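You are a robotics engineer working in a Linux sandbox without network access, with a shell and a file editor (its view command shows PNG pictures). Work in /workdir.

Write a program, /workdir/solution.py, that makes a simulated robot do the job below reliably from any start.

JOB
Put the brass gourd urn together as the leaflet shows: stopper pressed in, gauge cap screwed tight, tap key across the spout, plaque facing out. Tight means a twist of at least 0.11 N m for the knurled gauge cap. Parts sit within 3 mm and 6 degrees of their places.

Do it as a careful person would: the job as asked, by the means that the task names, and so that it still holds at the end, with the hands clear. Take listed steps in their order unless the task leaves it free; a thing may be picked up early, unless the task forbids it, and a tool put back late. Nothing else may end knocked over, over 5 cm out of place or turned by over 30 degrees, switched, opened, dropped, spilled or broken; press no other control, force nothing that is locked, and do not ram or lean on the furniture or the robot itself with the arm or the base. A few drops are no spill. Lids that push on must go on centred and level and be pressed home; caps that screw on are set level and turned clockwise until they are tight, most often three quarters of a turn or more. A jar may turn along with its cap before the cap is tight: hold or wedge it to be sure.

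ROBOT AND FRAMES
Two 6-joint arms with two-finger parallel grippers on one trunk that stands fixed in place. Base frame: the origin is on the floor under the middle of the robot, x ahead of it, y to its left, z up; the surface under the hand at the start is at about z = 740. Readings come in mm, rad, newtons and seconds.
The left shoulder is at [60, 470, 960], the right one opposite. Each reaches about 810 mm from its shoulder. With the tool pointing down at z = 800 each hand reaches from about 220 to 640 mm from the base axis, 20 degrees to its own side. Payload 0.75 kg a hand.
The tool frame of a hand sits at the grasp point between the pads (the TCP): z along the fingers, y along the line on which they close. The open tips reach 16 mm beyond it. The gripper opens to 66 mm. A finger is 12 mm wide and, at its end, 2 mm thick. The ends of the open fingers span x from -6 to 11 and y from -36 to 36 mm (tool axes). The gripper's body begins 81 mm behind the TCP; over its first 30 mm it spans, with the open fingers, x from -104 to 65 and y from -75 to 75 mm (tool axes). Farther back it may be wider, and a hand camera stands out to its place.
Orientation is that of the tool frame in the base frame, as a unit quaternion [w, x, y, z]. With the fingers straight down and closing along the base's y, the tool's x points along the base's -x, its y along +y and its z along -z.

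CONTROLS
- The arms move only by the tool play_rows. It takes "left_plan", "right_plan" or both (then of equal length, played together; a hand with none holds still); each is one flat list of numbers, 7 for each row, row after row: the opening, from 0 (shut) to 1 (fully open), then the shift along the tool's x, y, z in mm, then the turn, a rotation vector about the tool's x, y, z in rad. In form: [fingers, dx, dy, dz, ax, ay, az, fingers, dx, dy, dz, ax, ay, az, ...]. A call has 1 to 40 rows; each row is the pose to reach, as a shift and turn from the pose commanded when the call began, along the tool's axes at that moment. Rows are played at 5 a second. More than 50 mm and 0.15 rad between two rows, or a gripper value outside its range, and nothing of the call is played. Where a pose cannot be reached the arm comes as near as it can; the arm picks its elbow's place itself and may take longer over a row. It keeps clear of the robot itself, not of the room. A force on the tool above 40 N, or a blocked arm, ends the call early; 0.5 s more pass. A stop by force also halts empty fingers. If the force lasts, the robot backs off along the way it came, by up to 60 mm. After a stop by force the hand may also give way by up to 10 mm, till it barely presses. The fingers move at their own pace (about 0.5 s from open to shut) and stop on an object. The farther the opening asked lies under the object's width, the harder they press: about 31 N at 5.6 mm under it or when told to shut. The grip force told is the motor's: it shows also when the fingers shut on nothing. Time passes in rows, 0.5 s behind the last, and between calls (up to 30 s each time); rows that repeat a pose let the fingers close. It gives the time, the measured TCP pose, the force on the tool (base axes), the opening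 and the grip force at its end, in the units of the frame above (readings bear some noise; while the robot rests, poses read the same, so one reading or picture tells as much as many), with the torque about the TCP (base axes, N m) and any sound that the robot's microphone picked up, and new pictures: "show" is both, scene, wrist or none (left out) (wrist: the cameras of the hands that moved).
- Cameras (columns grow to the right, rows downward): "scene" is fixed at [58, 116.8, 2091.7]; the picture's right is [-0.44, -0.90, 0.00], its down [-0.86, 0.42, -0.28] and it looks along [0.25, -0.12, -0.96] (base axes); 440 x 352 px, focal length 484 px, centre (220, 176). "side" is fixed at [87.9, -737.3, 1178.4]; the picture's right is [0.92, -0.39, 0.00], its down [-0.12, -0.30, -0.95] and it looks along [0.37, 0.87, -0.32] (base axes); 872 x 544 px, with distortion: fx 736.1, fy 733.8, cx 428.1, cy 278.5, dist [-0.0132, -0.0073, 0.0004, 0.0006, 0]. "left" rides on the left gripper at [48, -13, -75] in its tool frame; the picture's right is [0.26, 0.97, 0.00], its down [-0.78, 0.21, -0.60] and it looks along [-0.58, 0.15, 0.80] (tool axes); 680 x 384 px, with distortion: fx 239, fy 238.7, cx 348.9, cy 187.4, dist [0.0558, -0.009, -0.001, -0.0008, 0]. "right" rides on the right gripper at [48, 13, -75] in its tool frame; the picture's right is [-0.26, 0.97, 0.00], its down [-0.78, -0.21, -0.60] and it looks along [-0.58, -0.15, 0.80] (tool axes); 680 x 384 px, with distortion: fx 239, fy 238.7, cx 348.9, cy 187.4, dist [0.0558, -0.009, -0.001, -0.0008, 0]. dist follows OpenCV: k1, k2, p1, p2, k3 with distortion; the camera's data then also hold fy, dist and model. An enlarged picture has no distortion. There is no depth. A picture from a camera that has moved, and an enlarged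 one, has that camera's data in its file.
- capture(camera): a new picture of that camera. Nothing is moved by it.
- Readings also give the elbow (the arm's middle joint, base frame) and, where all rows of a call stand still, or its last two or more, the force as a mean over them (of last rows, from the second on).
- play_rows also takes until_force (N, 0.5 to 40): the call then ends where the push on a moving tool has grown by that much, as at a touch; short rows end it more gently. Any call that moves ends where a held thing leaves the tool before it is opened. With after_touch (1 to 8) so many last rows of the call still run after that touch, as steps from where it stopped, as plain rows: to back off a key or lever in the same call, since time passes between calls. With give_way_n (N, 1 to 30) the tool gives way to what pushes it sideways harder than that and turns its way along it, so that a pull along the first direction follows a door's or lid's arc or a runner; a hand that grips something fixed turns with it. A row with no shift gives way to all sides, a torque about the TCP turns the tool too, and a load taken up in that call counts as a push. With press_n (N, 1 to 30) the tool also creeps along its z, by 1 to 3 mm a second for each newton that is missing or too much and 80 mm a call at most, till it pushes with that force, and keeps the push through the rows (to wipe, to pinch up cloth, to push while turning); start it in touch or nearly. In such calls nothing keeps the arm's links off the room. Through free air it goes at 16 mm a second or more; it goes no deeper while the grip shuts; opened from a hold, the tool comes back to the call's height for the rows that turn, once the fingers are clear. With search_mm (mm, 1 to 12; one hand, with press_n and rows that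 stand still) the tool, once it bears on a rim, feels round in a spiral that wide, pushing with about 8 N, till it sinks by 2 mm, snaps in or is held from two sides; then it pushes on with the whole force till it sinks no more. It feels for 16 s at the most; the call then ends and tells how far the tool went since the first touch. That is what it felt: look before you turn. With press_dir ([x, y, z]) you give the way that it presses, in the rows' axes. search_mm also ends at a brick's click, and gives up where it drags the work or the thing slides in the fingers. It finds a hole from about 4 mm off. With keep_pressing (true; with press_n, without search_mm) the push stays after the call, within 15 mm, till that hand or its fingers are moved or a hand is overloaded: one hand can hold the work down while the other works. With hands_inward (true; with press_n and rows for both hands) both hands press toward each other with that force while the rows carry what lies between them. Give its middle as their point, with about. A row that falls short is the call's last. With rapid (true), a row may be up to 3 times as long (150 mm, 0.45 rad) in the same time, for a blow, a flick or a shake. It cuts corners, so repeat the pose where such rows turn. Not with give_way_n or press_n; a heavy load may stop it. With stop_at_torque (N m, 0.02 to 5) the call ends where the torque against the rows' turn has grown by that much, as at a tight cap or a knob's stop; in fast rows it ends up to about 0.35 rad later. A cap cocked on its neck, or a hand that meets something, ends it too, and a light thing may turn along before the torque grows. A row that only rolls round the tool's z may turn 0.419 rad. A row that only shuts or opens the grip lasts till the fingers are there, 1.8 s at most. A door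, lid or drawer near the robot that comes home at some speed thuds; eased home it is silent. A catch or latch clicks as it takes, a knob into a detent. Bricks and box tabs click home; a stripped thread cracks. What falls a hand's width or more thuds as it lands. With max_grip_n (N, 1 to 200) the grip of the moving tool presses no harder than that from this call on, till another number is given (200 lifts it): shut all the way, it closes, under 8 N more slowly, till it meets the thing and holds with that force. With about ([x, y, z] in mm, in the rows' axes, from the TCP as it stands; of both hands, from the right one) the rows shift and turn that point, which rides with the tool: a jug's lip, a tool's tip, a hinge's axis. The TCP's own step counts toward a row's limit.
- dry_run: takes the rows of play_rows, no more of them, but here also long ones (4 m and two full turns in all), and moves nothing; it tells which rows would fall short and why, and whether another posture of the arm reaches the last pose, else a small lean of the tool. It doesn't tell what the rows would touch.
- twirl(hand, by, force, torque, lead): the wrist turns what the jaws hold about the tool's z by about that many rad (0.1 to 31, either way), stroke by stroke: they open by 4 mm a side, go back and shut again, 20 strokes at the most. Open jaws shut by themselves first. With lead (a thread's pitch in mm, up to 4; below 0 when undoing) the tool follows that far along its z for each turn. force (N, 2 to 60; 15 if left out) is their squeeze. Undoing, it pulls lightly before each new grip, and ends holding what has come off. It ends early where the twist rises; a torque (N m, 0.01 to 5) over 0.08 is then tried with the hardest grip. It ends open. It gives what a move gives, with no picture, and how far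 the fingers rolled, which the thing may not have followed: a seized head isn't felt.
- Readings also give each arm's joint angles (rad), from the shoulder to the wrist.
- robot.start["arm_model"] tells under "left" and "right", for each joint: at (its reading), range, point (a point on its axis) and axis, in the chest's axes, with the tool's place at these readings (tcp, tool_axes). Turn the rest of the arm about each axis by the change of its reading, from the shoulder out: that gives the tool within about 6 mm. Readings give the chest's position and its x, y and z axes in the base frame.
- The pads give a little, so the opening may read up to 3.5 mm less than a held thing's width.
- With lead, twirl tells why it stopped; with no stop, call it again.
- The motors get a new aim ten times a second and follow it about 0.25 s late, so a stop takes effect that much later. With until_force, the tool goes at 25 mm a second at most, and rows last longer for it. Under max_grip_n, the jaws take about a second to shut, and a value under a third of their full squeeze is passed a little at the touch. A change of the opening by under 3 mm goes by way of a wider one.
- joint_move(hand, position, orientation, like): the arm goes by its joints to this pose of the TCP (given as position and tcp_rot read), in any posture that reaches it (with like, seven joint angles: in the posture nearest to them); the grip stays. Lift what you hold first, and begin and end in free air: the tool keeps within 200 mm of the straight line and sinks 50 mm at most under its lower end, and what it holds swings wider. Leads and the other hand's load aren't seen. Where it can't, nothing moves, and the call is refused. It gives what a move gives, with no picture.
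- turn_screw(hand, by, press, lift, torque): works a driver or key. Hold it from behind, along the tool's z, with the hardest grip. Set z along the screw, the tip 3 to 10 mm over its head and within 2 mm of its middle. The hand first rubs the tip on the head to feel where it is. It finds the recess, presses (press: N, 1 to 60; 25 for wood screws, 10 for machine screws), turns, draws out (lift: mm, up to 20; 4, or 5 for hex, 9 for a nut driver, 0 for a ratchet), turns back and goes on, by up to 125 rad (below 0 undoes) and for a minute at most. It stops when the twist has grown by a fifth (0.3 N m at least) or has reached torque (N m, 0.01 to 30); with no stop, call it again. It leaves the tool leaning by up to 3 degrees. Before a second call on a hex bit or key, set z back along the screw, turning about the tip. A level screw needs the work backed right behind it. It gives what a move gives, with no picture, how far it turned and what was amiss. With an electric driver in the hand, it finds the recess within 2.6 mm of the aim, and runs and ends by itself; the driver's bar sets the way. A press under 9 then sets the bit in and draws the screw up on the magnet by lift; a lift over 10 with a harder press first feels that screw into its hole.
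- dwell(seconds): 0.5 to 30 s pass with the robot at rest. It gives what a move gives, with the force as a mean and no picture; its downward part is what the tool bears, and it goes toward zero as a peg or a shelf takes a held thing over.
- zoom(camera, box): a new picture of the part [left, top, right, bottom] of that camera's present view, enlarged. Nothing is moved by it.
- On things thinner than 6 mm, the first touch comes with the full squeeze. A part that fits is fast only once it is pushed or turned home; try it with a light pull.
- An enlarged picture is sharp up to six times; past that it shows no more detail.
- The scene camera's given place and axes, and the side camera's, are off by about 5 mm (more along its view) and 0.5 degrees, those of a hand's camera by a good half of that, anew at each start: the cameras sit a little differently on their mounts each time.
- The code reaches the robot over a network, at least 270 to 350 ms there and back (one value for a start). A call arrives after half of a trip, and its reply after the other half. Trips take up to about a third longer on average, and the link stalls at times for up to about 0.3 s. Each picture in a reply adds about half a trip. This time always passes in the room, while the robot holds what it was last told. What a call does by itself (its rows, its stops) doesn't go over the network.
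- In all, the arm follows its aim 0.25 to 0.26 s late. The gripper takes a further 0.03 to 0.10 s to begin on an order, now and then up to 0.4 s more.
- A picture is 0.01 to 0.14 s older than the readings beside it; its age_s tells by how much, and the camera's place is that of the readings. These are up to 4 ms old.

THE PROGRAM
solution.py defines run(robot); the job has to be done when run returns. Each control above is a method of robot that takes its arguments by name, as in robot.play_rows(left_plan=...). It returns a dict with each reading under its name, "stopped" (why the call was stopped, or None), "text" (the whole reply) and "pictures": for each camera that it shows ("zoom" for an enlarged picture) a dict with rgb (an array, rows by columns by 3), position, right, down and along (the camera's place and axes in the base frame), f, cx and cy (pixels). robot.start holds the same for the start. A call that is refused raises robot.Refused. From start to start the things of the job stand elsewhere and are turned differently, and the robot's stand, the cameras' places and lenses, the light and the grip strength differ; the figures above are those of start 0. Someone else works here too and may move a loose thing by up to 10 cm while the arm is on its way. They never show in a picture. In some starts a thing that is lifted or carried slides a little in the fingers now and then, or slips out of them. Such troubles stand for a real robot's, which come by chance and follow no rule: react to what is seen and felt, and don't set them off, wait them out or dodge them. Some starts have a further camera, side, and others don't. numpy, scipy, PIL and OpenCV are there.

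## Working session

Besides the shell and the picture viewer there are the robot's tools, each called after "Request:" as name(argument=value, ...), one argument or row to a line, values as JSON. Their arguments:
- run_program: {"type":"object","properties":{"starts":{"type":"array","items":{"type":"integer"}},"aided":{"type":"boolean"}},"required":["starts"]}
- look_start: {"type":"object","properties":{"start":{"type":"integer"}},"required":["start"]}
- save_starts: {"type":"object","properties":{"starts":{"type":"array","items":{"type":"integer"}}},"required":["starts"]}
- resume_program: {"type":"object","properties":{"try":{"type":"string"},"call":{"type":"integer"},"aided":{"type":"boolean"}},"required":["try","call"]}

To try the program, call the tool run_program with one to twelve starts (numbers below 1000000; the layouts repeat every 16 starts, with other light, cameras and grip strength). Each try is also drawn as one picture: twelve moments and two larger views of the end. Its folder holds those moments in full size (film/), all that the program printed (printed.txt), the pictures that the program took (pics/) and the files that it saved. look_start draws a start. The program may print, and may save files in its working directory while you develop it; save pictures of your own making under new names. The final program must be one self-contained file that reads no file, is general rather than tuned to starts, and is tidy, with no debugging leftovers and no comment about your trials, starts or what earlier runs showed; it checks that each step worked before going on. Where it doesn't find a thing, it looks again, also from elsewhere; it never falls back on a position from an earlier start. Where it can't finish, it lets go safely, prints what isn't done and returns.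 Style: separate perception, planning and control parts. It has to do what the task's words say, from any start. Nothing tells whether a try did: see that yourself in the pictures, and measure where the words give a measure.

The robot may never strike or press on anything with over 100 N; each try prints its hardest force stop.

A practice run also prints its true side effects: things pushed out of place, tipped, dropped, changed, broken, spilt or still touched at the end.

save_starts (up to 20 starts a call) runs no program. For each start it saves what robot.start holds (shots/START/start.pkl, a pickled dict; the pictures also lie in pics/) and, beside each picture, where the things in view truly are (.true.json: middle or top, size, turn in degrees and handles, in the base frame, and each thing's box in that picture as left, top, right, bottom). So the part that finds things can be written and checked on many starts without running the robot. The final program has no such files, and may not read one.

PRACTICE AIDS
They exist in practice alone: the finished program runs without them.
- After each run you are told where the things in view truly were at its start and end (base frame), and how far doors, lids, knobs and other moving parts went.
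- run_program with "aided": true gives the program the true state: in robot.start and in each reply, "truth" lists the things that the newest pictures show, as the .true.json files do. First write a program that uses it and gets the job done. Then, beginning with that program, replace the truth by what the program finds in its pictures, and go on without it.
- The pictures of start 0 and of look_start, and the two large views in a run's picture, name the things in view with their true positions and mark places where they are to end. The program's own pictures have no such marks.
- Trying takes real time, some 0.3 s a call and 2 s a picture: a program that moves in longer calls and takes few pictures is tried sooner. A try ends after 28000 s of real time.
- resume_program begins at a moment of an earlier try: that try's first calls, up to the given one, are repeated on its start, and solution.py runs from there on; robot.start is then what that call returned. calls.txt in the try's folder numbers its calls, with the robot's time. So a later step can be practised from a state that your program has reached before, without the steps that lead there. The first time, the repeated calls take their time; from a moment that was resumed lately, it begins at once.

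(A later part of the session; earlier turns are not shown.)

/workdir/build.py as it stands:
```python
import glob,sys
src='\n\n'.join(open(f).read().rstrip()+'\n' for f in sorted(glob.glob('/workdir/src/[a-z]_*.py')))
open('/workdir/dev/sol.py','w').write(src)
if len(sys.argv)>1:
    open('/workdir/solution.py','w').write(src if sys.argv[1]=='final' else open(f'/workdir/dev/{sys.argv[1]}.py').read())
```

```bash
cd /workdir && cat src/h_control.py src/i_handling.py
```

```text
# ======================================================================
# Control: bringing a soft arm with joint friction to an exact pose
# ======================================================================


class Stopped(Exception):
    """The robot ended a move early."""


def quaternion(T):
    turn = rot_vector(T[:3, :3])
    angle = np.linalg.norm(turn)
    return [float(np.cos(angle / 2)), *map(float, np.sin(angle / 2) * unit(turn))]


class Arm:
    """Each joint rests anywhere within a friction band about its sagged aim. The band's middle
    and half-width are learned from every move, and the aims are set ahead by them."""

    SAG = np.array([0, 3.0, 2.5, 35, 15, 60]) * 1e-3        # rad per N m
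    BAND = np.array([4.8, 12, 9, 2.5, 3, 4.7]) * 1e-3       # rad
    SCATTER = np.array([1.2, 1.8, 4, 1.8, 3, 2]) * 1e-3     # rad, of the place where a joint comes to rest
    STIFFNESS = np.array([43, 265, 227, 10.4, 37, 10.4])    # N m per rad
    TOUCH = 3.0                                             # N

    def __init__(self, robot, hand):
        self.robot, self.hand, self.kinematics = robot, hand, hand.kinematics
        self.aim = self.kinematics.tool(hand.q)
        self.jaw_aim = 1.0
        self.friction = np.column_stack([np.zeros(6), self.BAND])
        self.friction_cov = np.array([np.diag([4e-3, band / 4]) ** 2 for band in self.BAND])
        self.reply, self.heard = robot.start, ""

    def take(self, reply):
        self.reply = reply
        self.heard += reply.get("heard", "")
        self.hand.read(read_joints(reply, self.hand.name, self.kinematics))
        self.hand.opening = reply[self.hand.name + "_width"]

    def offset(self, q):
        return self.SAG * self.kinematics.weight_torques(q, self.hand.load) + self.friction[:, 0]

    def play(self, aims, **options):
        for first in range(0, len(aims), 40):
            batch, back = aims[first:first + 40], inverse(self.aim)
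            plan = [float(x) for T in batch for x in (self.jaw_aim, *to_six(back @ T))]
            self.take(self.robot.play_rows(**{self.hand.name + "_plan": plan}, **options))
            self.aim = batch[-1]
            if self.reply["stopped"]:
                self.aim = self.kinematics.tool(self.hand.q - self.offset(self.hand.q))
                raise Stopped(self.reply["stopped"])

    def drive(self, aims, touching=False, **options):
        """Plays the aims, with rows put in where a step is too long, and learns from a move in free air."""
        before, rows = self.hand.q, []
        for A, B in zip([self.aim] + aims, aims):
            step = to_six(inverse(A) @ B)
            count = int(max(np.linalg.norm(step[:3]) / 45, np.linalg.norm(step[3:]) / 0.14)) + 1
            rows += [between(A, B, k / count) for k in range(1, count)] + [B]
        self.play(rows, **options)
        if not touching:
            self.learn(before)

    def learn(self, before):
        q, aimed = self.hand.q, self.kinematics.solve(self.aim, slack=0.3)
        if aimed is None:
            return
        lag, moved = q - aimed - self.offset(q), q - before
        self.friction_cov[:, 0, 0] += (3e-4 + 1.5e-3 * min(np.abs(moved).max() / 0.2, 1)) ** 2
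        for j, (cov, state) in enumerate(zip(self.friction_cov, self.friction)):
            dragged = abs(lag[j]) > state[1]
            if dragged or 0.002 < abs(moved[j]) < 0.1:
                way = -np.sign(lag[j]) if dragged else np.sign(moved[j])
                row = np.array([1, -way])
                gain = cov @ row / (row @ cov @ row + self.SCATTER[j] ** 2)
                state += gain * (lag[j] + way * state[1])
                cov -= np.outer(gain, row @ cov)
        self.friction[:, 0] = np.clip(self.friction[:, 0], -0.016, 0.016)
        self.friction[:, 1] = np.clip(self.friction[:, 1], 0.5 * self.BAND, 1.5 * self.BAND)

    def reset_aim(self):
        """Makes the robot's own aim and the one kept here agree again. In free air only."""
        try:
            self.take(self.robot.joint_move(hand=self.hand.name, position=[float(x) for x in self.aim[:3, 3]],
                                            orientation=quaternion(self.aim)))
        except self.robot.Refused:
            pass

    def travel(self, stations, pace=1.0, force=np.zeros(3), **options):
        """Goes through the joint readings `stations`, straight in joint space, with a force (N) at the pads."""
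        path = [self.hand.q]
        for goal in stations:
            start, steps = path[-1], np.linspace(0, 1, 6)
            poses = [self.kinematics.tool(start + (goal - start) * s) for s in steps]
            moves = np.array([to_six(inverse(A) @ B) for A, B in zip(poses, poses[1:])])
            size = 5 * max(np.linalg.norm(moves[:, :3], axis=1).max() / 38,
                           np.linalg.norm(moves[:, 3:], axis=1).max() / 0.12, np.abs(goal - start).max() / 0.8)
            count = int(size / pace) + 1
            path += [start + (goal - start) * k / count for k in range(1, count + 1)]
        path.insert(-1, 0.25 * path[-2] + 0.75 * path[-1])
        aims, pull = [], np.zeros(6)
        for before, q in zip(path, path[1:]):
            pull = np.clip(pull + 3 * (q - before), -self.friction[:, 1], self.friction[:, 1])
            aims.append(self.kinematics.tool(q - self.offset(q) + pull + self.torques(PAD, force, q) / self.STIFFNESS))
        self.drive(aims + aims[-1:], **options)

    def slide(self, point, goal, step=5.0, touching=False, pushing=False):
        """Shifts the tool without a turn, so that `point` (tool's axes) goes straight to `goal`; tells whether it
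        got most of the way. When `pushing`, it adds to the push that it already has."""
        before, q, aim, band = self.hand.q, self.hand.q, self.aim, self.friction[:, 1]
        start, aims, push = apply(self.hand.pose, point), [], np.zeros(6)
        count = int(np.linalg.norm(goal - start) / step) + 2
        for k in range(1, count + 1):
            aimed = self.kinematics.solve(aim, slack=0.3)
            if aimed is None:
                break
            twists, here = self.kinematics.twists(q), apply(self.hand.pose_at(q), point)
            speeds = twists[:3] + np.cross(twists[3:].T, here).T
            per_shift = np.linalg.inv(self.kinematics.twists(aimed))[:, :3]
            lag, wanted, move = aimed + self.offset(q) - q, start + (goal - start) * k / count - here, np.zeros(3)
            if pushing and k == 1:
                push = lag - np.clip(lag, -band, band)
            for _ in range(200):
                pull = lag - push + per_shift @ move
                change = pull - np.clip(pull, -band, band)
                miss = wanted - speeds @ change
                if miss @ miss < 0.15 ** 2:
                    break
                move += 0.6 * miss
            q, aim = q + change, shift(*move) @ aim
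            aims.append(aim)
        self.drive(aims, touching=True)
        went = (apply(self.hand.pose, point) - start) @ (goal - start) > 0.7 * np.sum((goal - start) ** 2)
        if not touching or went and not pushing:
            self.learn(before)
        return went

    def sink(self, point, goal):
        """Slides down in short steps, until the point is at the goal or the tool is borne up."""
        stalls = 0
        for _ in range(int((apply(self.hand.pose, point) - goal)[2] / 9) + 4):
            height = (apply(self.hand.pose, point) - goal)[2]
            if height < 1.2 or stalls > 2 or stalls and self.borne(point) > self.TOUCH:
                break
            below = goal + (height - height / np.ceil(height / 9)) * UP
            stalls = 0 if self.slide(point, below, step=4, touching=True, pushing=stalls > 0) else stalls + 1

    def settle(self, point, goal, within=0.7, tries=7):
        """Slides until the point is at the goal, less exactly in height; gives what is left of the way."""
        miss = goal - apply(self.hand.pose, point)
        for attempt in range(tries):
            slack = 1 + 0.1 * attempt
            if np.linalg.norm(miss[:2]) < within * slack and abs(miss[2]) < 1.5 * slack:
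                break
            self.slide(point, goal - 0.4 * np.clip(miss[2], -2.5, 2.5) * UP)
            miss = goal - apply(self.hand.pose, point)
        return miss

    def torques(self, point, force, q):
        """What a force (N) at `point` comes to at the joints (N m)."""
        place = apply(self.kinematics.tool(q), point)
        return self.kinematics.twists(q).T @ np.append(force, np.cross(place, force)) / 1000

    def borne(self, point):
        """The upward force at `point`, by how far the joints give way beyond their friction."""
        q, aimed = self.hand.q, self.kinematics.solve(self.aim, slack=0.3)
        if aimed is None:
            return 0.0
        give = self.torques(point, UP, q) / self.STIFFNESS
        weights = give / (self.BAND ** 2 + self.SCATTER ** 2 + 4e-3 ** 2)
        return weights @ (q - aimed - self.offset(q) - np.sign(give) * self.friction[:, 1]) / (weights @ give)

    def bear(self, point, force, rows=6):
        """Goes over to bearing with the force (N) at `point` on what the tool touches."""
        q, ahead = self.hand.q, self.torques(point, force, self.hand.q) / self.STIFFNESS
        aim = self.kinematics.tool(q - self.offset(q) + ahead + np.clip(ahead, -self.friction[:, 1], self.friction[:, 1]))
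        self.drive([between(self.aim, aim, min(k / rows, 1)) for k in range(1, rows + 2)], touching=True)

    def haul(self, poses):
        """Takes the tool through the poses against a drag, pulling the harder the more it falls behind."""
        pull, last = 0.0, np.zeros(3)
        for A, B in zip(poses, poses[1:]):
            way, q = unit(apply(B, PAD) - apply(A, PAD)), self.hand.joints_for(B, slack=0.3)
            pull, last = pull if way @ last > 0.7 else 2.0, way
            for _ in range(5 if q is not None else 0):
                self.travel([q], 0.6, pull * way, touching=True)
                behind = (apply(B, PAD) - apply(self.hand.pose, PAD)) @ way
                give = 1000 * np.sum(self.torques(PAD, way, q) ** 2 / self.STIFFNESS)
                pull = np.clip(pull + 0.7 * behind / give, 0, 14)
                if behind < 8:
                    break
            else:
                break
        self.bear(PAD, np.zeros(3))

    def twist(self):
        """The torque (N m) about the upright with which a gripped thing resists a clockwise turn."""
        along = self.hand.pose[:3, 2]
        return np.dot(self.reply[self.hand.name + "_moment"], along) / along[2]

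    def wait(self):
        self.take(self.robot.dwell(seconds=0.6))

    def jaws(self, opening, force=200):
        self.jaw_aim = float(np.clip(opening / FULL_OPENING, 0, 1))
        self.play([self.aim] * 3, max_grip_n=force)
        return self.hand.opening
# ======================================================================
# Control II: picking, setting down and turning, each checked by eye
# ======================================================================

CAP_GRIP_FORCE = 28             # N: the pads slip at well over twice the twist that is asked for
CAP_LEAD = 1.35 / (2 * np.pi)   # mm per rad
CAP_LOW = 1.7                   # mm above its seat: from here on the cap may come tight
FIRM_TWIST = 0.22               # N m, with the wrist's friction


class Setback(Exception):
    """A step did not work out; the job goes on from a new look at the things."""


class Handling:
    def __init__(self, robot):
        self.eyes = Eyes(robot)
        self.planner, self.things, self.urn = Planner(self.eyes), self.eyes.things, self.eyes.things["urn"]
        self.arms = {hand: Arm(robot, hand) for hand in self.eyes.hands.values()}
        self.misfits = 0        # how often the held part has failed to go in

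    def other(self, hand):
        return next(other for other in self.arms if other is not hand)

    def seat(self, part):
        return self.urn.pose @ part.seat

    def height_of(self, part):
        """How far the part is above its seat."""
        return (inverse(self.seat(part)) @ self.things[part.name].pose)[2, 3]

    # ---------------------------------------------------------------- moving about

    def go(self, hand, T):
        """Takes the tool to T through free air, with the other arm out of the way."""
        self.rest(self.other(hand))
        self.follow(hand, T)

    def follow(self, hand, T):
        stations = self.planner.route(hand, T)
        if stations is None:
            raise Setback(f"the {hand.name} hand has no free way")
        self.arms[hand].travel(stations, pace=0.7 if hand.held else 1.0)

    def rest(self, hand):
        if np.linalg.norm((hand.pose - rest_pose(hand))[:3, 3]) > 35:
            self.follow(hand, rest_pose(hand))
            self.arms[hand].reset_aim()

    def align(self, hand, T, point, within=0.7, turned=1.3 * DEG):
        """Brings the tool to the nearby pose T, exactly for `point` (tool's axes). Tells how far off it was."""
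        arm, goal = self.arms[hand], apply(T, point)
        way = np.linalg.norm((goal - apply(hand.pose, point)) * (1, 1, 0.5))
        if np.linalg.norm(to_six(inverse(T) @ hand.pose)[3:]) > turned:
            stay = max(apply(hand.pose, point)[2] - goal[2], 2)
            q = hand.joints_for(raised(T, stay), slack=0.15)
            if q is None:
                raise Setback(f"the {hand.name} hand does not reach")
            arm.travel([q], pace=0.4)
            way += 3
        arm.settle(point, goal, within)
        return way

    def lift(self, hand, height):
        self.arms[hand].slide(PAD, apply(hand.pose, PAD) + height * UP, step=6)

    def see(self, hand, *things, about=None, twice=False):
        """Measures the things with the hand's camera, and with the other hand's where that fails or
        `twice` asks for it. The first has to show; the others may be hidden."""
        points = things[0].cloud() if about is None else np.vstack([things[0].cloud(), about])
        seen = self.eyes.look(hand, things, points)
        for watcher, zoom in ((self.other(hand), points), (hand, None)):
            if seen[0] and False not in seen and (watcher is hand or not (twice or None in seen)):
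                break
            again = self.eyes.look(watcher, things, zoom)
            seen = [first or (first if second is None else second) for first, second in zip(seen, again)]
        for thing, shows in zip(things, seen):
            if shows is False or (shows is None and thing is things[0]):
                thing.doubts += 1
                raise Setback(f"the {thing.name} is not where it should be")
        if self.urn in self.eyes.astray():
            raise Setback("the urn has been moved")

    # ---------------------------------------------------------------- gripping

    @staticmethod
    def overhang(thing, T):
        """How far the thing rises above the pads of a tool at T."""
        off = thing.cloud() - apply(T, PAD)
        return off[np.hypot(off[:, 0], off[:, 1]) < 26, 2].max(initial=0)

    def reach_for(self, thing, hold):
        """Puts the open fingers round the thing."""
        hand, arm = hold.hand, self.arms[hold.hand]
        clear = self.overhang(thing, thing.pose @ hold.grasp) + 17
        if abs(hand.opening - hold.grip.opening) > 2:
            arm.jaws(hold.grip.opening)
        self.go(hand, raised(thing.pose @ hold.grasp, clear + 14))
        spare = (hold.grip.opening - hold.grip.width) / 2
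        for attempt in range(4):
            self.see(hand, thing, twice=attempt == 0)
            if self.align(hand, raised(thing.pose @ hold.grasp, clear), PAD, within=min(spare / 4, 1.5)) < 4:
                break
        arm.slide(PAD, apply(thing.pose @ hold.grasp, PAD) + 1.5 * UP, touching=True)
        self.close_in(thing, hold)

    def close_in(self, thing, hold):
        """Centres the open fingers, which are already round the thing."""
        self.see(hold.hand, thing)
        miss = self.arms[hold.hand].settle(PAD, apply(thing.pose @ hold.grasp, PAD) + 0.5 * UP, within=1.0, tries=5)
        if np.linalg.norm(miss) > 4.5:
            raise Setback(f"the fingers do not get round the {thing.name}")

    def pinch(self, thing, hold, force=200):
        width = self.arms[hold.hand].jaws(0, force)
        if not hold.grip.width - 6 < width < hold.grip.width + 3:
            self.arms[hold.hand].jaws(hold.grip.opening)
            thing.doubts += 1
            raise Setback(f"the fingers missed the {thing.name}")

    def pick(self, part, hold):
        thing, hand = self.things[part.name], hold.hand
        out, lies = self.way_out(part, hold.grip), not upright(thing.pose)
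        self.reach_for(thing, hold)
        self.pinch(thing, hold)
        self.eyes.gripped(thing, hand, hold.grip)
        self.misfits = 0
        self.lift(hand, out + 18)
        hand.strain()
        if lies:
            self.regain(hand)
        self.see(hand, thing, twice=True)

    def way_out(self, part, grip):
        """How far the part has to rise to be free of what it stands in, or to hang free."""
        thing = self.things[part.name]
        if thing.parent is self.urn:
            return max(part.mouths[0].height - self.height_of(part), 0)
        return 18 if isinstance(thing.parent, Thing) else 0 if upright(thing.pose) else min(0.5 * grip.height, 40)

    def regain(self, hand):
        """Finds out how the held thing hangs if it may have swung far about the pads."""
        thing, pads = hand.held, hand.pose @ shift(*PAD)
        guesses = [Guess(pads @ pose(rot_y(angle)) @ inverse(pads) @ thing.pose, -abs(angle))
                   for angle in np.arange(-96, 97, 12) * DEG]
        for watcher in (hand, self.other(hand)):
            view = self.eyes.from_hand(watcher, np.vstack([apply(guess.pose, thing.shape.cloud) for guess in guesses]))
            self.eyes.weigh(view, thing, guesses)
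            del guesses[4:]
        if guesses[0].rating > 3:
            thing.put(hand, guesses[0].pose, sigmas(1.5, 1.5, 2, 2), about=shift(*thing.middle()))
            self.eyes.dangling(hand)

    def release(self, hand, in_urn=False):
        thing = hand.held
        self.arms[hand].jaws(hand.grip.opening)
        self.eyes.released(hand, in_urn)
        self.withdraw(hand, thing)

    def withdraw(self, hand, thing):
        """Takes the open fingers up off the thing, and looks how it stands."""
        self.lift(hand, self.overhang(thing, hand.pose) + 20)
        if thing.known:
            self.see(hand, thing, *[self.urn] * (thing.parent is self.urn), twice=True)

    # ---------------------------------------------------------------- setting down

    def watch(self, hand, place, guides, twice=False):
        self.see(hand, hand.held, *guides, about=place[:3, 3] + 30 * np.vstack([np.eye(3), -np.eye(3)]), twice=twice)

    def hover(self, hand, aim, guides=()):
        """Brings the held thing's foot exactly to the pose that `aim` gives after each look."""
        thing = hand.held
        for _ in range(5):
            self.watch(hand, aim(), guides, twice=bool(guides))
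            if self.align(hand, aim() @ inverse(thing.local), thing.local[:3, 3]) < 2.5:
                return

    def lower(self, hand, aim, height, guides=(), led=False, beyond=0.0):
        """Lowers the held thing to `height` above the pose that `aim` gives. Tells how much higher it stays."""
        thing, arm = hand.held, self.arms[hand]
        steered = np.array([0, 0, hand.grip.height if led else 0])
        while True:
            above = thing.pose[2, 3] - aim()[2, 3] - height
            stage = above - 24 if above > 36 else 6 if above > 12 else -beyond
            arm.sink(apply(thing.local, steered), aim()[:3, 3] + steered + (height + stage) * UP)
            hand.strain(0.7)
            self.watch(hand, aim(), guides)
            left = thing.pose[2, 3] - aim()[2, 3] - height
            if stage <= 0 or left > stage + 4:
                return left

    def insert(self, hand, part):
        """Guides the held part through its mouths down to its seat."""
        thing = hand.held
        way = self.planner.way_in(hand, part, hand.grip, self.seat(part))
        if way is None:
            raise Setback(f"the {part.name} cannot be put in as it is held")

        def aim_for(mouth, aside=np.zeros(3)):
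            T, guide = shift(*aside) @ self.seat(part) @ way, self.things[mouth.guide]
            if guide is not self.urn:
                T[:2, 3] += (apply(guide.pose, (0, 0, guide.shape.high[2])) - self.seat(part)[:3, 3])[:2]
            return T

        self.go(hand, raised(aim_for(part.mouths[0]), part.mouths[0].height + 22) @ inverse(thing.local))
        for mouth, following in itertools.zip_longest(part.mouths, part.mouths[1:]):
            guides = [self.things[mouth.guide]]
            for attempt in range(5):
                aim = partial(aim_for, mouth, 1.6 * (attempt > 1) * rot_z(2.1 * attempt)[0])
                self.hover(hand, lambda: raised(aim(), mouth.height + 4), guides)
                inside = max(mouth.height - 5, part.proud)
                through = self.lower(hand, aim, inside, guides, beyond=1.5) < min(mouth.height - inside - 1.5, 3)
                if through and following:
                    through = self.lower(hand, aim, following.height + 6, guides, mouth.snug) < 4
                elif through:
                    through = self.lower(hand, aim, part.proud, guides, mouth.snug, beyond=2.5) < 1.8
                if through:
                    break
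                self.lift(hand, max(aim()[2, 3] + mouth.height + 6 - thing.pose[2, 3], 3))
                hand.strain()
            else:
                self.misfits += 1
                raise Setback(f"the {part.name} does not go in")

    def press(self, hand):
        """Pushes the held stopper down, harder and harder; tells whether it snapped in."""
        arm, foot = self.arms[hand], hand.held.local[:3, 3]
        for force in (6, 11, 17, 24):
            if "snap" not in arm.heard:
                arm.bear(foot, -force * UP)
        arm.bear(foot, -1.0 * UP)
        hand.strain()
        return "snap" in arm.heard

    def set_aside(self, hand, spot):
        """Sets the held part down on the table."""
        thing = hand.held
        way = self.planner.way_in(hand, loose(PARTS[thing.name]), hand.grip, spot)
        if way is None:
            raise Setback(f"the {thing.name} cannot be set down as it is held")
        self.go(hand, raised(spot @ way, 20) @ inverse(thing.local))
        self.eyes.dangling(hand)
        self.hover(hand, lambda: raised(spot @ way, 10))
        self.lower(hand, lambda: spot @ way, 0, beyond=3)
        self.release(hand)

    # ---------------------------------------------------------------- turning

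    def swing(self, hand, T, axis, start, end, pace=0.6):
        """Takes the tool through the poses T turned from angle to angle about the upright through `axis`."""
        angles = np.linspace(start, end, int(abs(end - start) / (6 * DEG)) + 2)[1:]
        stations = [hand.joints_for(shift(*axis) @ spin(angle) @ shift(*-axis) @ T, slack=0.15) for angle in angles]
        stations = list(itertools.takewhile(lambda q: q is not None, stations))
        if stations:
            self.arms[hand].travel(stations, pace, touching=True)

    def tow(self, hold, path):
        """Takes the urn along the path by one of its fittings. It has to be searched for afterwards."""
        hand = hold.hand
        self.reach_for(self.urn, hold)
        self.pinch(self.urn, hold)
        try:
            self.arms[hand].haul([T @ inverse(path[0]) @ hand.pose for T in path])
        finally:
            self.eyes.stand(self.urn, levelled(hand.pose @ inverse(hold.grasp)), 8, 8)
            self.urn.doubts = 2
        self.arms[hand].jaws(hold.grip.opening)
        self.lift(hand, self.overhang(self.urn, hand.pose) + 25)

    def wring(self, hold):
        """One clockwise stroke on the cap, cut short once it resists. Gives the angle gone and the highest twist."""
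        hand, twists = hold.hand, []
        T, axis = raised(hand.pose, -1.0), self.things["cap"].pose[:3, 3]
        low = self.height_of(PARTS["cap"]) < CAP_LOW
        angles = np.linspace(0, hold.turn, int(abs(hold.turn) / (22 * DEG if low else 65 * DEG)) + 2)
        for start, end in zip(angles, angles[1:]):
            self.swing(hand, T, axis, start, end)
            twists.append(self.arms[hand].twist())
            if np.sum(np.array(twists) > FIRM_TWIST) >= 2:
                break
        return end, max(twists)

    def screw_cap(self):
        """Turns the cap, stroke by stroke, until it is down on its collar and resists; tells whether it got there."""
        part, cap = PARTS["cap"], self.things["cap"]
        hold = self.planner.stroke(self.planner.poses())
        if hold.hand is None:
            raise Setback("no hand can turn the cap")
        hand, firm_strokes, turned, turned_low = hold.hand, 0, 0.0, 0.0
        self.reach_for(cap, hold)
        while True:
            self.pinch(cap, hold, CAP_GRIP_FORCE)
            angle, twist = self.wring(hold)
            self.arms[hand].jaws(hold.grip.opening)
            self.eyes.wrung(hand, 3 if twist > FIRM_TWIST else 1)
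            if twist > FIRM_TWIST:
                self.see(hand, cap, self.urn, twice=True)
            low, turned = self.height_of(part) < CAP_LOW, turned - angle
            turned_low -= low * angle
            firm_strokes = firm_strokes + 1 if low and twist > FIRM_TWIST else 0
            tight = firm_strokes >= 3 or turned_low * CAP_LEAD > 1.7 * CAP_LOW
            if tight or not low and self.height_of(part) > part.proud + 1.5 - 0.6 * CAP_LEAD * turned:
                break
            self.swing(hand, cap.pose @ hold.grasp, cap.pose[:3, 3], angle, 0, pace=1.0)
            self.close_in(cap, hold)
        self.withdraw(hand, cap)
        return tight
```

```bash
cd /workdir && cat src/j_job.py; cat dev/t_run.py; cat dev/rig.py; cat lo.sh lg.sh res.sh; cat dev/tp4.py
```

```text
# ======================================================================
# The job: what to do next, from what is seen
# ======================================================================

MOST_SETBACKS, MOST_TRIES, MOST_TOWS = 30, 12, 10
CONVINCING = 15.0       # the rating at which a guess is taken for true


class GiveUp(Exception):
    """The job cannot be finished."""


class Job(Handling):
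    def __init__(self, robot):
        super().__init__(robot)
        self.troubles = Setback, Stopped, robot.Refused
        self.setbacks, self.shaken = 0, False
        self.started = self.calibrated = False
        self.towing, self.tows, self.urn_placed = Towing(self.eyes), 0, False
        self.snapped, self.done = False, []
        self.tries = dict.fromkeys(PARTS, 0)

    # ---------------------------------------------------------------- taking stock

    def begin(self):
        for hand, arm in self.arms.items():
            up = hand.kinematics.solve(raised(hand.pose, max(1060 - hand.pose[2, 3], 0)), slack=0.1)
            arm.travel([q for q in (up, hand.kinematics.solve(rest_pose(hand))) if q is not None])
            arm.reset_aim()
        self.started = True

    def survey(self):
        """Looks at all things from above, and searches for those that are not where they were."""
        for hand in self.arms:
            self.rest(hand)
        view = self.eyes.from_above()
        for thing in filter(self.eyes.is_loose, self.eyes.known()):
            if max(thing.doubts, thing.denials) > 1:
                thing.known = False
            elif thing.parent is self.eyes.table or thing.doubts:
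                shows = self.eyes.check(view, thing)
                thing.known = bool(shows) or shows is None and not thing.doubts
        for name in LOOKS:
            if not self.things[name].known and not (self.calibrated and name in PARTS):
                self.eyes.find_again(view, name)
        self.eyes.note_clutter(view)
        self.urn_placed, self.urn.doubts = False, 0
        for thing in self.missing():
            self.search(thing, view)
            self.eyes.note_clutter(view)

    def missing(self):
        """The things that are needed and whose place is not known."""
        needed = {"urn", *PARTS, *(thing.parent.name for thing in self.things.values() if isinstance(thing.parent, Thing))}
        return [self.things[name] for name in LOOKS if name in needed and not self.things[name].known]

    def search(self, thing, view):
        """Looks closely wherever the view from above hints at the thing, then in its homes, then all over the table."""
        last, tilts = thing.middle(), PARTS[thing.name].rests if thing.name in PARTS else (0,)
        if self.follow_up(thing, self.eyes.guesses(view, thing.name, TABLE_AREA, tilts), tilts):
            return
        for parent, T in self.eyes.homes(thing):
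            self.eyes.housed(thing, parent, T)
            if self.inspect(thing):
                return
        for spot in sorted(table_grid(130, (290, 690, -330, 400)), key=lambda spot: np.linalg.norm(spot - last)):
            for hand, T in itertools.islice(self.planner.vantages(spot, 330), 2):
                self.go(hand, T)
                view = self.eyes.from_hand(hand, spot + 130 * np.vstack([np.eye(3)[:2], -np.eye(3)[:2]]))
                if self.follow_up(thing, self.eyes.guesses(view, thing.name, around(spot, 100), tilts)[:3], tilts):
                    return
        raise GiveUp(f"the {thing.name} is nowhere to be seen")

    def follow_up(self, thing, guesses, tilts):
        """Checks the likeliest few places of the guesses from close by, until the thing is found at one."""
        middles = np.array([apply(guess.pose, thing.shape.centre) for guess in guesses])
        ratings = np.array([guess.rating - 0.25 for guess in guesses])
        return bool(guesses) and any(self.identify(thing, guesses[k].pose, tilts)
                                     for k in distinct_best(ratings, middles, 30, 4))

    def identify(self, thing, T, tilts):
        """Looks from several sides whether the thing is about at T, and how it lies; tells whether it is."""
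        self.eyes.stand(thing, T, 5, 5)
        middle, rivals, sightings, thing.doubts = thing.middle(), [], 0, 2
        ball = middle + (thing.shape.radius + 15) * np.vstack([np.eye(3), -np.eye(3)])
        for hand, vantage in itertools.islice(self.planner.vantages(middle, 130 + 1.5 * thing.shape.radius), 7):
            self.go(hand, vantage)
            view = self.eyes.from_hand(hand, ball)
            self.eyes.measure(view, without=thing)
            if not sightings:
                nearby = self.eyes.guesses(view, thing.name, around(middle, 25 + 0.7 * thing.shape.radius), tilts)
                rivals = [Guess(T)] + [Guess(guess.pose) for guess in nearby[:8]]
            sightings += self.eyes.weigh(view, thing, rivals)
            lead = rivals[0].rating - max((rival.rating for rival in rivals if rival.differs(rivals[0], thing.shape)), default=0)
            if sightings > 1 and rivals[0].rating < 3 or sightings > 2 and rivals[0].rating > CONVINCING and lead > 6:
                break
        if not rivals or rivals[0].rating < CONVINCING:
            self.eyes.mislaid(thing)
            return False
        self.eyes.stand(thing, rivals[0].pose, 3, 4, fallen=thing.name in PARTS)
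        self.eyes.check(view, thing)
        return True

    def calibrate(self):
        """Shows each hand's camera the table from some sides, which tells how its arm and it are really set."""
        for hand in self.arms:
            self.eyes.look(hand)
            middle = self.urn.pose[:3, 3] + 70 * UP
            for turn, tilt in ((-25, 42), (25, 18)):
                toward = middle - hand.kinematics.shoulder
                T = self.planner.vantage(hand, middle, np.arctan2(toward[1], toward[0]) + turn * DEG, tilt * DEG, 330)
                if T is not None:
                    self.go(hand, T)
                    self.eyes.look(hand)
        self.calibrated = True

    def read_plaque(self):
        """Looks at the plaque's faces until it is clear which bears the text and, if it stands, which way up."""
        plaque = self.things["plaque"]
        normal = heading(plaque.pose) + np.pi / 2
        for aside, tilt, hand, face in itertools.product((35, -35, 55, -55, 0), (25, 10, 40), self.arms, (0, np.pi)):
            if self.eyes.lettering.min() >= 1 or abs(plaque.pose[2, 2]) < 0.7:
                return
            T = self.planner.vantage(hand, plaque.middle(), normal + face + aside * DEG, tilt * DEG, 170)
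            if T is not None:
                self.go(hand, T)
                self.see(hand, plaque)

    def inspect(self, thing):
        """Measures a part in its seat or holder from several sides; tells whether it shows."""
        parent, sightings = thing.parent, []
        for hand, T in self.planner.vantages(apply(thing.pose, (0, 0, thing.shape.high[2])), 190):
            self.go(hand, T)
            if self.eyes.look(hand, [parent], parent.cloud()) == [False]:
                parent.doubts += 1
                raise Setback(f"the {parent.name} is not where it should be")
            sightings += [shows for shows in self.eyes.look(hand, [thing], thing.cloud()) if shows is not None]
            if len(sightings) == 3:
                break
        if sum(sightings) <= len(sightings) / 2:
            self.eyes.mislaid(thing)
        thing.doubts = 0
        return thing.known

    def free_hands(self):
        """After a setback: finds out what the hands still hold, and takes them clear."""
        for hand, arm in self.arms.items():
            arm.wait()
            if hand.held and hand.opening < hand.grip.width - 7:
                arm.jaws(hand.grip.opening)
                self.eyes.lost(hand)
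            elif not hand.held and arm.jaw_aim == 0:
                arm.jaws(hand.opening + 16)
            hand.strain()
        for hand in self.arms:
            for _ in range(7):
                if self.planner.is_clear(hand):
                    break
                self.lift(hand, 25)
            if hand.held and hand.held.doubts:
                self.regain(hand)

    def seated(self, part):
        """Whether the part stands in its seat, if not yet pressed or screwed home."""
        thing = self.things[part.name]
        off = inverse(part.seat) @ thing.local
        middle = apply(off, thing.shape.centre) - thing.shape.centre
        turn = 0 if thing.shape.round else wrap(heading(off), np.pi if part.name == "key" else 2 * np.pi)
        return (thing.parent is self.urn and np.linalg.norm(middle[:2]) < 2.4 and middle[2] < part.proud + 2
                and np.hypot(lean(off), turn) < 4.8 * DEG)

    # ---------------------------------------------------------------- steps

    def place_urn(self, part):
        """Tows the urn if the hands cannot fit the part as it stands. Those round its belly are judged together."""
        parts = list(PARTS.values())[len(self.done):] if part.seat[:2, 3].any() else [part]
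        if PARTS["plaque"] in parts:
            self.read_plaque()
        tow = self.towing.plan(parts) if self.tows < MOST_TOWS else None
        self.urn_placed = tow is None
        if tow:
            self.tows += 1
            self.tow(*tow)
            self.survey()

    def fetch(self, part):
        """Takes the part up so that it can be fitted, or stands it where that will be possible."""
        self.tries[part.name] += 1
        if self.tries[part.name] > MOST_TRIES:
            raise GiveUp(f"the {part.name} cannot be fitted")
        hold = self.planner.hold_to_fit(part)
        if hold.quality < WORKABLE and self.tries[part.name] < MOST_TRIES - 2:
            quality, first, spot = self.planner.detour(part)
            if quality > hold.quality + 0.1:
                self.pick(part, first)
                self.urn_placed = False
                return self.set_aside(first.hand, spot)
        if hold.hand is None:
            raise Setback(f"no hand can fit the {part.name}")
        self.pick(part, hold)

    def fit(self, hand, part):
        self.arms[hand].heard = ""
        self.insert(hand, part)
        if part.name == "stopper":
            self.snapped = self.press(hand)
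        self.release(hand, in_urn=True)

    def finish(self, part):
        """Checks a part that has been put in, and screws it home if it is the cap. One that is amiss is fitted anew."""
        thing = self.things[part.name]
        if thing.doubts or not self.seated(part):
            self.eyes.seat(thing, thing.pose, sure=False)
            if not self.inspect(thing):
                return
        if not self.seated(part) or part.name == "stopper" and not self.snapped and self.height_of(part) > 0.8:
            self.fetch(part)
        elif part.name != "cap" or self.screw_cap():
            self.done.append(part.name)
            thing.mishaps, self.urn_placed = [], False
        elif self.height_of(part) > part.proud - 0.7:
            self.fetch(part)
        else:
            raise Setback("the cap does not come tight")

    def put_down(self, hand):
        """Sets what the hand holds on the table, upright if it can."""
        part = PARTS[hand.held.name]
        for tilt in part.rests:
            for T in self.planner.stations(part.name, tilt):
                if self.planner.way_in(hand, loose(part), hand.grip, T) is not None:
                    return self.set_aside(hand, T)
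        raise Setback(f"there is no place for the {part.name}")

    def advance(self):
        """Does the next step."""
        part, holder = list(PARTS.values())[len(self.done)], next((hand for hand in self.arms if hand.held), None)
        if not self.started:
            self.begin()
        elif self.shaken:
            self.free_hands()
            self.survey()
            self.shaken = False
        elif self.missing() or not holder and self.eyes.astray():
            self.survey()
        elif not self.calibrated:
            self.calibrate()
        elif holder and (self.misfits > 1 or self.planner.way_in(holder, part, holder.grip, self.seat(part)) is None):
            self.put_down(holder)
        elif holder:
            self.fit(holder, part)
        elif not self.urn_placed:
            self.place_urn(part)
        elif self.things[part.name].parent is self.urn:
            self.finish(part)
        else:
            self.fetch(part)

    def leave(self):
        """Stands down what the hands may hold, and takes them away."""
        for _ in range(3):
            try:
                if self.shaken:
                    self.free_hands()
                for hand in sorted(self.arms, key=lambda hand: not hand.held):
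                    if hand.held:
                        self.put_down(hand)
                    self.rest(hand)
                return
            except self.troubles:
                self.shaken = True

    def work(self):
        while len(self.done) < len(PARTS) and self.setbacks < MOST_SETBACKS:
            try:
                self.advance()
            except self.troubles as trouble:
                print("Setback:", trouble)
                self.setbacks, self.shaken, self.planner.whim = self.setbacks + 1, True, 0.25
            except GiveUp as reason:
                print("Giving up:", reason)
                break
        self.leave()
        left = [name for name in PARTS if name not in self.done]
        print("Not done: " + ", ".join(left) if left else "The urn is put together.")


def run(robot):
    Job(robot).work()
import sys; sys.path.insert(0,'/workdir/dev')
import rig
def run(robot): rig.main(robot)
# dev wrapper: logging, overlays, checkpoints, recording for replay
import sys; sys.path.insert(0,'/workdir/dev')
import sol
from sol import *
import dv, pickle, os, time, json, traceback, functools
np.set_printoptions(suppress=True,precision=1,linewidth=220)
OUT=open('log.txt','w',buffering=1) if '/runs/' in os.getcwd() else sys.stdout
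class S: active=None; calls=0; depth=0; job=None; truth={}; t=0; views=0; ops=[]; inside=0; record=True; overlays=True; fresh={}
def log(*a): print(f'{S.calls:4d} '+' '*S.depth+' '.join(' '.join(map(str,a)).split()).replace('[ ','[').replace(' ]',']'),file=OUT)
class Rec:
    def __init__(s,r): s._r=r; s.start=r.start; s.Refused=r.Refused
    def __getattr__(s,n):
        if n.startswith('_'): raise AttributeError(n)
        def f(**k):
            S.calls+=1; r=getattr(s._r,n)(**k); S.t=r.get('t',S.t)
            if r.get('truth'):
                S.fresh={t['name'].split()[-1]:t for t in r['truth'] if 'gift' not in t['name']}; S.truth.update(S.fresh)
            if n in('zoom','capture'):
                (key,p),=r['pictures'].items(); f=os.path.abspath(f'p{S.calls:04d}.png'); cv2.imwrite(f,p['rgb'],[cv2.IMWRITE_PNG_COMPRESSION,1])
                S.ops.append(('pic',S.calls,key,f,{a:b for a,b in p.items() if a!='rgb'},S.fresh if r.get('truth') else {}))
            if r.get('stopped'): log('STOPPED',r['stopped'])
            extra={k:v for k,v in r.items() if any(w in k for w in ('sound','short','heard'))}
            if extra: log('EXTRA',extra)
            return r
        return f
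    def __getstate__(s): return dict(start={k:v for k,v in s.start.items()})
    def __setstate__(s,d): s.__dict__.update(d)
def six(T): v=to_six(T); return f'{v[:3]}{v[3:]/DEG}'
def flush():
    by={}
    for v,n,m in dv.LOG: by.setdefault(id(v),(v,[]))[1].append((n,m))
    for v,ms in by.values() if S.overlays else ():
        cv2.imwrite(f'{S.overlays if isinstance(S.overlays,str) else "."}/v{S.calls:04d}.jpg',dv.draw(v,ms)[...,::-1])
    txt=' '.join(f'{n}{m.support:.2f}'.replace('0.','.')+'!'*int(m.mishap.any()) if m else f'{n}-' for _,n,m in dv.LOG); dv.LOG.clear(); return txt
def wrapm(cls,name,after=None,quiet=False):
    f=getattr(cls,name)
    @functools.wraps(f)
    def g(self,*a,**k):
        if not quiet: log(name,*[getattr(x,'name',None) or (f'{x.hand.name} q{x.quality:.2f} tilt{np.arccos(-x.grasp[2,2])/DEG:.0f} turn{x.turn/DEG:.0f}' if isinstance(x,Hold) and x.hand else f'{x:.2f}' if isinstance(x,float) else '') for x in a]); S.depth+=1
        try: r=f(self,*a,**k)
        except Exception as e:
            if not quiet and not getattr(e,'told',0): log('!!',repr(e)); e.told=1
            raise
        finally: S.depth-=not quiet
        if after: after(self,r,*a,**k)
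        return r
    setattr(cls,name,g)
def enc(x):
    if isinstance(x,Thing): return ('T',x.name)
    if isinstance(x,Hand): return ('H',x.name)
    if isinstance(x,View): return ('V',)
    if isinstance(x,(list,tuple)) and (not x or isinstance(x[0],Thing)): return ('L',[t.name for t in x])
    return ('X',x)
def record(cls,name):
    raw=cls.__dict__[name]; static=isinstance(raw,staticmethod); f=getattr(cls,name)
    def g(self,*a,**k):
        if not S.inside and S.record: S.ops.append(('op',S.calls,name,enc(self) if cls is Hand else None,[enc(x) for x in a],{n:enc(x) for n,x in k.items()}))
        S.inside+=1
        try: return f(*a,**k) if static else f(self,*a,**k)
        finally: S.inside-=1
    setattr(cls,name,g)
def true_centre(t):
    c=np.array(t['centre'],float)
    return c-rot_z(t['yaw']*DEG)@(6.5,-28.5,74) if t['name'].endswith('urn') else c
def error(E,t):
    """estimate minus truth, relative to the urn where near it"""
    if t.name not in S.fresh or 'urn' not in S.truth or t.name not in PARTS: return None
    c=apply(t.pose,(0,0,t.shape.high[2]/2)); u=E.things['urn'].pose[:3,3]
    return (c-u)-(true_centre(S.fresh[t.name])-true_centre(S.truth['urn'])) if np.linalg.norm((c-u)[:2])<125 else None
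def rel(E,t):
    p=PARTS.get(t.name)
    if not p: return ''
    D=inverse(E.things['urn'].pose@p.seat)@t.pose; s=''
    if np.linalg.norm(D[:2,3])<25: s=f' seat{D[:3,3]}{np.round(to_six(D)[3:]/DEG if not t.shape.round else (D[:2,2]/DEG)).astype(int)}'
    if isinstance(t.parent,Hand): s+=f' in{np.round(apply(t.local,(0,0,t.parent.grip.height))-PAD).astype(int)} t{np.arctan2(-t.local[0,2],-t.local[2,2])/DEG:.0f}/{t.local[1,2]/DEG:.0f}'
    e=error(E,t)
    return s+('' if e is None else f' e{e}')
def after_look(E,r,hand,wanted=(),points=None):
    b=getattr(S,'before',None); d=to_six(inverse(b)@hand.pose)
    log('look' if not wanted or hand is S.active else 'OTHER',flush(),f'dH{np.linalg.norm(d[:3]):.1f}',rel(E,wanted[0]) if wanted else '')
def after_pic(E,r,hand,*a,**k): S.before=hand.pose.copy()
for n in('look','gripped','released','lost','mislaid','seat','wrung','from_above','check','find','note_clutter','housed','dangling'): record(Eyes,n)
record(Hand,'strain')
wrapm(Arm,'take',lambda A,r,*a: S.ops.append(('take',S.calls,A.hand.name,A.hand.q.copy(),A.hand.opening)),True)
wrapm(Eyes,'look',after_look,True); wrapm(Eyes,'from_hand',after_pic,True)
wrapm(Eyes,'find',lambda E,r,v,n,*a,**k: log('find',n,r,E.things[n].pose[:3,3],f'{heading(E.things[n].pose)/DEG:.0f}',' '.join(f'{m.support:.2f}' for _,_,m in dv.LOG[-5:] if m)) if not r or S.calls>40 else None,True)
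wrapm(Eyes,'note_clutter',lambda *a: log('above',flush()) if S.calls>40 else flush(),True)
wrapm(Thing,'reframe',lambda t,r,T: log('plaque turned','round' if T[2,2]>0 else 'over'),True)
def after_weigh(E,r,view,thing,gs):
    best=gs[0].match; dv.LOG[:]=[x for x in dv.LOG if x[1]!=thing.name or x[2] is best]; flush(); t=S.truth.get(thing.name)
    log('weigh',' | '.join(f'{g.rating:.0f} s{g.match.support if g.match else 0:.2f} l{lean(g.pose)/DEG:.0f} h{np.arctan2(g.pose[1,2],g.pose[0,2])/DEG:.0f}' for g in gs[:4]),apply(gs[0].pose,thing.shape.centre),'true',t and (t['centre'],t['tilt']))
wrapm(Eyes,'weigh',after_weigh,True)
wrapm(Planner,'detour',lambda P,r,p: log(f'detour {r[0]:.2f}',r[2] is not None and (r[2][:2,3],f'lean{lean(r[2])/DEG:.0f}')),True)
wrapm(Arm,'settle',lambda A,r,*a,**k: log('settle',r) if np.linalg.norm(r[:2])>1.2 or abs(r[2])>2.4 else None,True)
for n in ('pick','pinch','insert','release','set_aside','tow','press','screw_cap','free_hands','inspect','leave','survey','fetch','put_down','search','identify','regain','read_plaque','calibrate'):
    if hasattr(Job,n) and n!='pinch': wrapm(Job,n)
_see=Job.see
def see(self,hand,*a,**k): S.active=hand; return _see(self,hand,*a,**k)
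Job.see=see
wrapm(Job,'lower',lambda J,r,*a,**k: log(f'lowered {r:.1f}'),True)
_sink=Arm.sink
def sink(A,point,goal):
    tr=[]; f=lambda: tr.append(f'{(apply(A.hand.pose,point)-goal)[2]:.0f}:{A.borne(point):.1f}'); f()
    def slide(*a,**k): r=Arm.slide(A,*a,**k); f(); return r
    A.slide=slide
    try: _sink(A,point,goal)
    finally: del A.slide; log('sink',*tr)
Arm.sink=sink
wrapm(Job,'finish',lambda J,r,p: log('DONE',p.name,rel(J.eyes,J.things[p.name])) if p.name in J.done else None,True)
wrapm(Job,'wring',lambda J,r,h: log(f'wring {r[1]*100:.0f} {r[0]/DEG:.0f} h{J.height_of(PARTS["cap"]):.1f}',f'true{(S.truth["cap"]["yaw"]-S.truth["urn"]["yaw"])%360:.0f}' if 'cap' in S.truth else ''),True)
wrapm(Job,'pinch',lambda J,r,t,h,*a: log('pinched',t.name,h.hand.opening) if abs(h.hand.opening-h.grip.width)>2.5 else None,True)
wrapm(Towing,'plan',lambda P,r,*a: r and log(f'tow plan turn {wrap(heading(r[1][-1])-heading(r[1][0]))/DEG:.0f} to',r[1][-1][:2,3],f'{heading(r[1][-1])/DEG:.0f}',r[0].grip.height),True)
_adv=Job.advance
def advance(self):
    pickle.dump((self,S.calls,S.ops,S.truth),open(f'state_{S.calls}.pkl','wb'))
    if S.calls>=S.stop or self.setbacks>=S.patience or S.until(self): log('dev stop'); raise KeyboardInterrupt
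    try: return _adv(self)
    except Exception as e:
        if not getattr(e,'told',0): log('!!',repr(e))
        raise
Job.advance=advance
def load(robot,path):
    job,S.calls,S.ops,S.truth=pickle.load(open(path,'rb')); r=job.eyes.robot; r._r=robot; r.Refused=robot.Refused
    upgrade(job)
    return job
def upgrade(job):
    for t in job.things.values():
        t.shape=SHAPES[t.name]; t.__dict__.setdefault('denials',0)
        if not hasattr(job,'misfits'): job.misfits=0; job.eyes.lettering=np.array([job.eyes.lettering,3.])
        if not hasattr(t,'mishaps'): t.mishaps=[] if t.mishap is None else [(t.mishap,t.odds)]
def main(robot,state=None,stop=99999,patience=5,until=lambda job: False,before=None):
    job=load(robot,state) if state else Job(Rec(robot)); t=time.time(); S.stop,S.patience,S.until=stop,job.setbacks+patience,until
    if before: before(job)
    try: job.work()
    except KeyboardInterrupt: pass
    except Exception: traceback.print_exc(file=OUT); print(traceback.format_exc()[-120:])
    pickle.dump((job.eyes.robot.start,S.ops),open('ops.pkl','wb'))
    log('end',f'sim {S.t} real {time.time()-t:.0f} setbacks {job.setbacks} left',[p for p in PARTS if p not in job.done]); return job
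#!/bin/bash
# very short outline
f=/workdir/runs/$(printf %03d $((10#${1%_*})))_start${1#*_}/log.txt
grep -v -E "^ *[0-9]+ +(look|sink|OTHER|lowered|release|insert|fetch|calibrate|wring|settle|read_plaque|press|above|free_hands|survey|EXTRA|find urn True|screw_cap|tow (left|right)|STOPPED)" $f | python3 -c "
import sys,re
out=[];last=None
for l in sys.stdin:
    l=re.sub(r' +',' ',l).strip(); l=re.sub(r' seat\[.*','',l) if 'DONE' in l else l
    l=re.sub(r' \|.*?(\[)',r' \1',l,count=1) if 'weigh' in l else l
    l=l.replace(' turn0','').replace('pick ','').replace('Setback','').replace('.0,',',').replace('.0]',']').replace('array','').replace('left','L').replace('right','R').replace('tilt','t').replace(' is not where it should be',' ?')
    k=l.split()[1] if len(l.split())>1 else ''
    if k=='weigh' and last=='weigh': out.pop()
    last=k; out.append(l[:110])
print('|'.join(out))"
#!/bin/bash
# lg.sh RUN_START from to : compact log;  lg.sh RUN_START : outline only
f=/workdir/runs/$(printf %03d $((10#${1%_*})))_start${1#*_}/log.txt
if [ -z "$2" ]; then grep -v -E "^ *[0-9]+ +(look|sink|OTHER|lowered|release|insert|fetch|calibrate|wring|settle|read_plaque|press)" $f | sed -E 's/ +/ /g; s/^ //; s/ turn0//; s/pick //; s/Setback//' | cut -c1-${W:-140} | paste -s -d'|'
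else awk -v a=$2 -v b=${3:-99999} '$1+0>=a && $1+0<=b' $f | sed -E 's/ +/ /g; s/^ //' | cut -c1-${W:-150}; fi
#!/bin/bash
# res.sh RUN_START CALL [python kwargs]: make solution.py resume from that checkpoint
d=/workdir/runs/$(printf %03d $((10#${1%_*})))_start${1#*_}
ls $d/state_$2.pkl >/dev/null || ls $d | grep state | tr '\n' ' '
cat > /workdir/dev/t_res.py <<F
import sys; sys.path.insert(0,'/workdir/dev')
import rig
def run(robot): rig.main(robot,'$d/state_$2.pkl',$3)
F
cd /workdir; python build.py t_res; basename $d
from tp1 import *
def sim(s,verbose=True):
    E,W=world(s); P=Planner(E); T=Towing(E); t=time.time(); out=[]; urn=E.things['urn']; parts=list(PARTS.values())
    for k,part in enumerate(parts):
        group=parts[k:] if part.seat[:2,3].any() else [part]
        for _ in range(5):
            t1=time.time(); r=T.plan(group)
            if not r: break
            h,path=r; out.append(f'[TOW {tag(h)} z{h.grip.height} {wrap(heading(path[-1])-heading(path[0]))/DEG:.0f} n{len(path)} {path[-1][:2,3]-T.home[:2]} {time.time()-t1:.0f}s]')
            urn.put(E.table,path[-1],np.zeros(6))
        poses=P.poses(); h=P.transfer(part,poses[part.name],urn.pose@part.seat,poses); txt=tag(h)
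        if h.quality<WORKABLE:
            q,f,spot=P.detour(part); txt+=f'(relay {q:.2f})'
        out.append(txt); E.things[part.name].put(urn,urn.pose@part.seat,np.zeros(6))
        if part.name=='cap':
            st=P.stroke(P.poses()); out.append(f'{st.turn/DEG:.0f}')
            urn.put(E.table,urn.pose@spin(-12*DEG),np.zeros(6))
    print(f'L{s}',*out,f'{time.time()-t:.0f}s',flush=True)
if __name__=='__main__':
    for s in map(int,sys.argv[1:]): sim(s)
```

```bash
cd /workdir && python build.py && cd dev && (OMP_NUM_THREADS=1 timeout 550 python tp4.py 12 0 4 6 2 > /tmp/a.txt 2>&1 & OMP_NUM_THREADS=1 timeout 550 python tp4.py 14 1 8 9 11 > /tmp/b.txt 2>&1; wait); cat /tmp/a.txt /tmp/b.txt
```

```text
L12 l1.00/t28 l1.00/t28 l1.00/t28 NONE(relay 0.88) l.90/t38 l1.00/t28 r.91/t38 r.91/t38 -80 l.79/t49 7s
L0 l.92/t32 l1.00/t28 l1.00/t28 r.91/t38 r.91/t38 [TOW l.99/t56 z59 30 n5 [-26.4  -5.1] 8s] l.87/t23 r1.00/t28 r1.00/t28 -120 l.85/t28 13s
L4 l1.00/t28 l1.00/t28 l1.00/t28 r.91/t38 r.91/t38 [TOW r.98/t28 z109 -45 n9 [-36.8 -24.8] 47s] l.87/t23 r1.00/t28 l.52/t49 -120 l1.00/t28 54s
L6 l.97/t32 l1.00/t28 l1.00/t28 r.82/t49 r.82/t49 [TOW r.97/t28 z109 -30 n5 [-26.9  -0.5] 9s] l.96/t28 r1.00/t28 r1.00/t28 -110 l.85/t45 16s
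L2 l.97/t32 l1.00/t28 l1.00/t28 r.85/t45 l1.00/t28 r1.00/t28 r1.00/t28 r1.00/t28 -50 l.49/t53 6s
L14 l1.00/t28 l1.00/t28 l1.00/t28 r.92/t32 r.96/t32 [TOW l.99/t28 z109 0 n3 [  0.7 -40. ] 5s] l.68/t58 l.91/t38 l.95/t32 -120 NONE(relay 0.94) 17s
L1 l.93/t32 l1.00/t28 l1.00/t28 r.82/t49 l.97/t32 [TOW r.95/t42 z59 -15 n5 [-13.5 -38.2] 15s] [TOW r.91/t56 z59 -30 n5 [-36.8 -24.8] 7s] r.87/t23 r1.00/t28 r.97/t32 -50 l1.00/t28 26s
L8 l.91/t38 l.97/t32 l1.00/t28 r1.00/t28 r1.00/t28 [TOW r.99/t28 z109 15 n3 [13.   3.9] 6s] r1.00/t28 r1.00/t28 r1.00/t28 -80 l.63/t28 12s
L9 l.97/t28 l1.00/t28 l1.00/t28 l.82/t45 l1.00/t28 [TOW l.99/t56 z59 30 n5 [-24.8 -10.5] 6s] l.87/t23 l1.00/t28 l1.00/t28 -120 l.93/t32 10s
L11 l.91/t38 l.97/t28 l1.00/t28 r.97/t32 r.97/t32 [TOW l.95/t42 z59 30 n5 [-26.  -7.] 7s] l.87/t23 r1.00/t28 r1.00/t28 -120 l1.00/t28 13s
```

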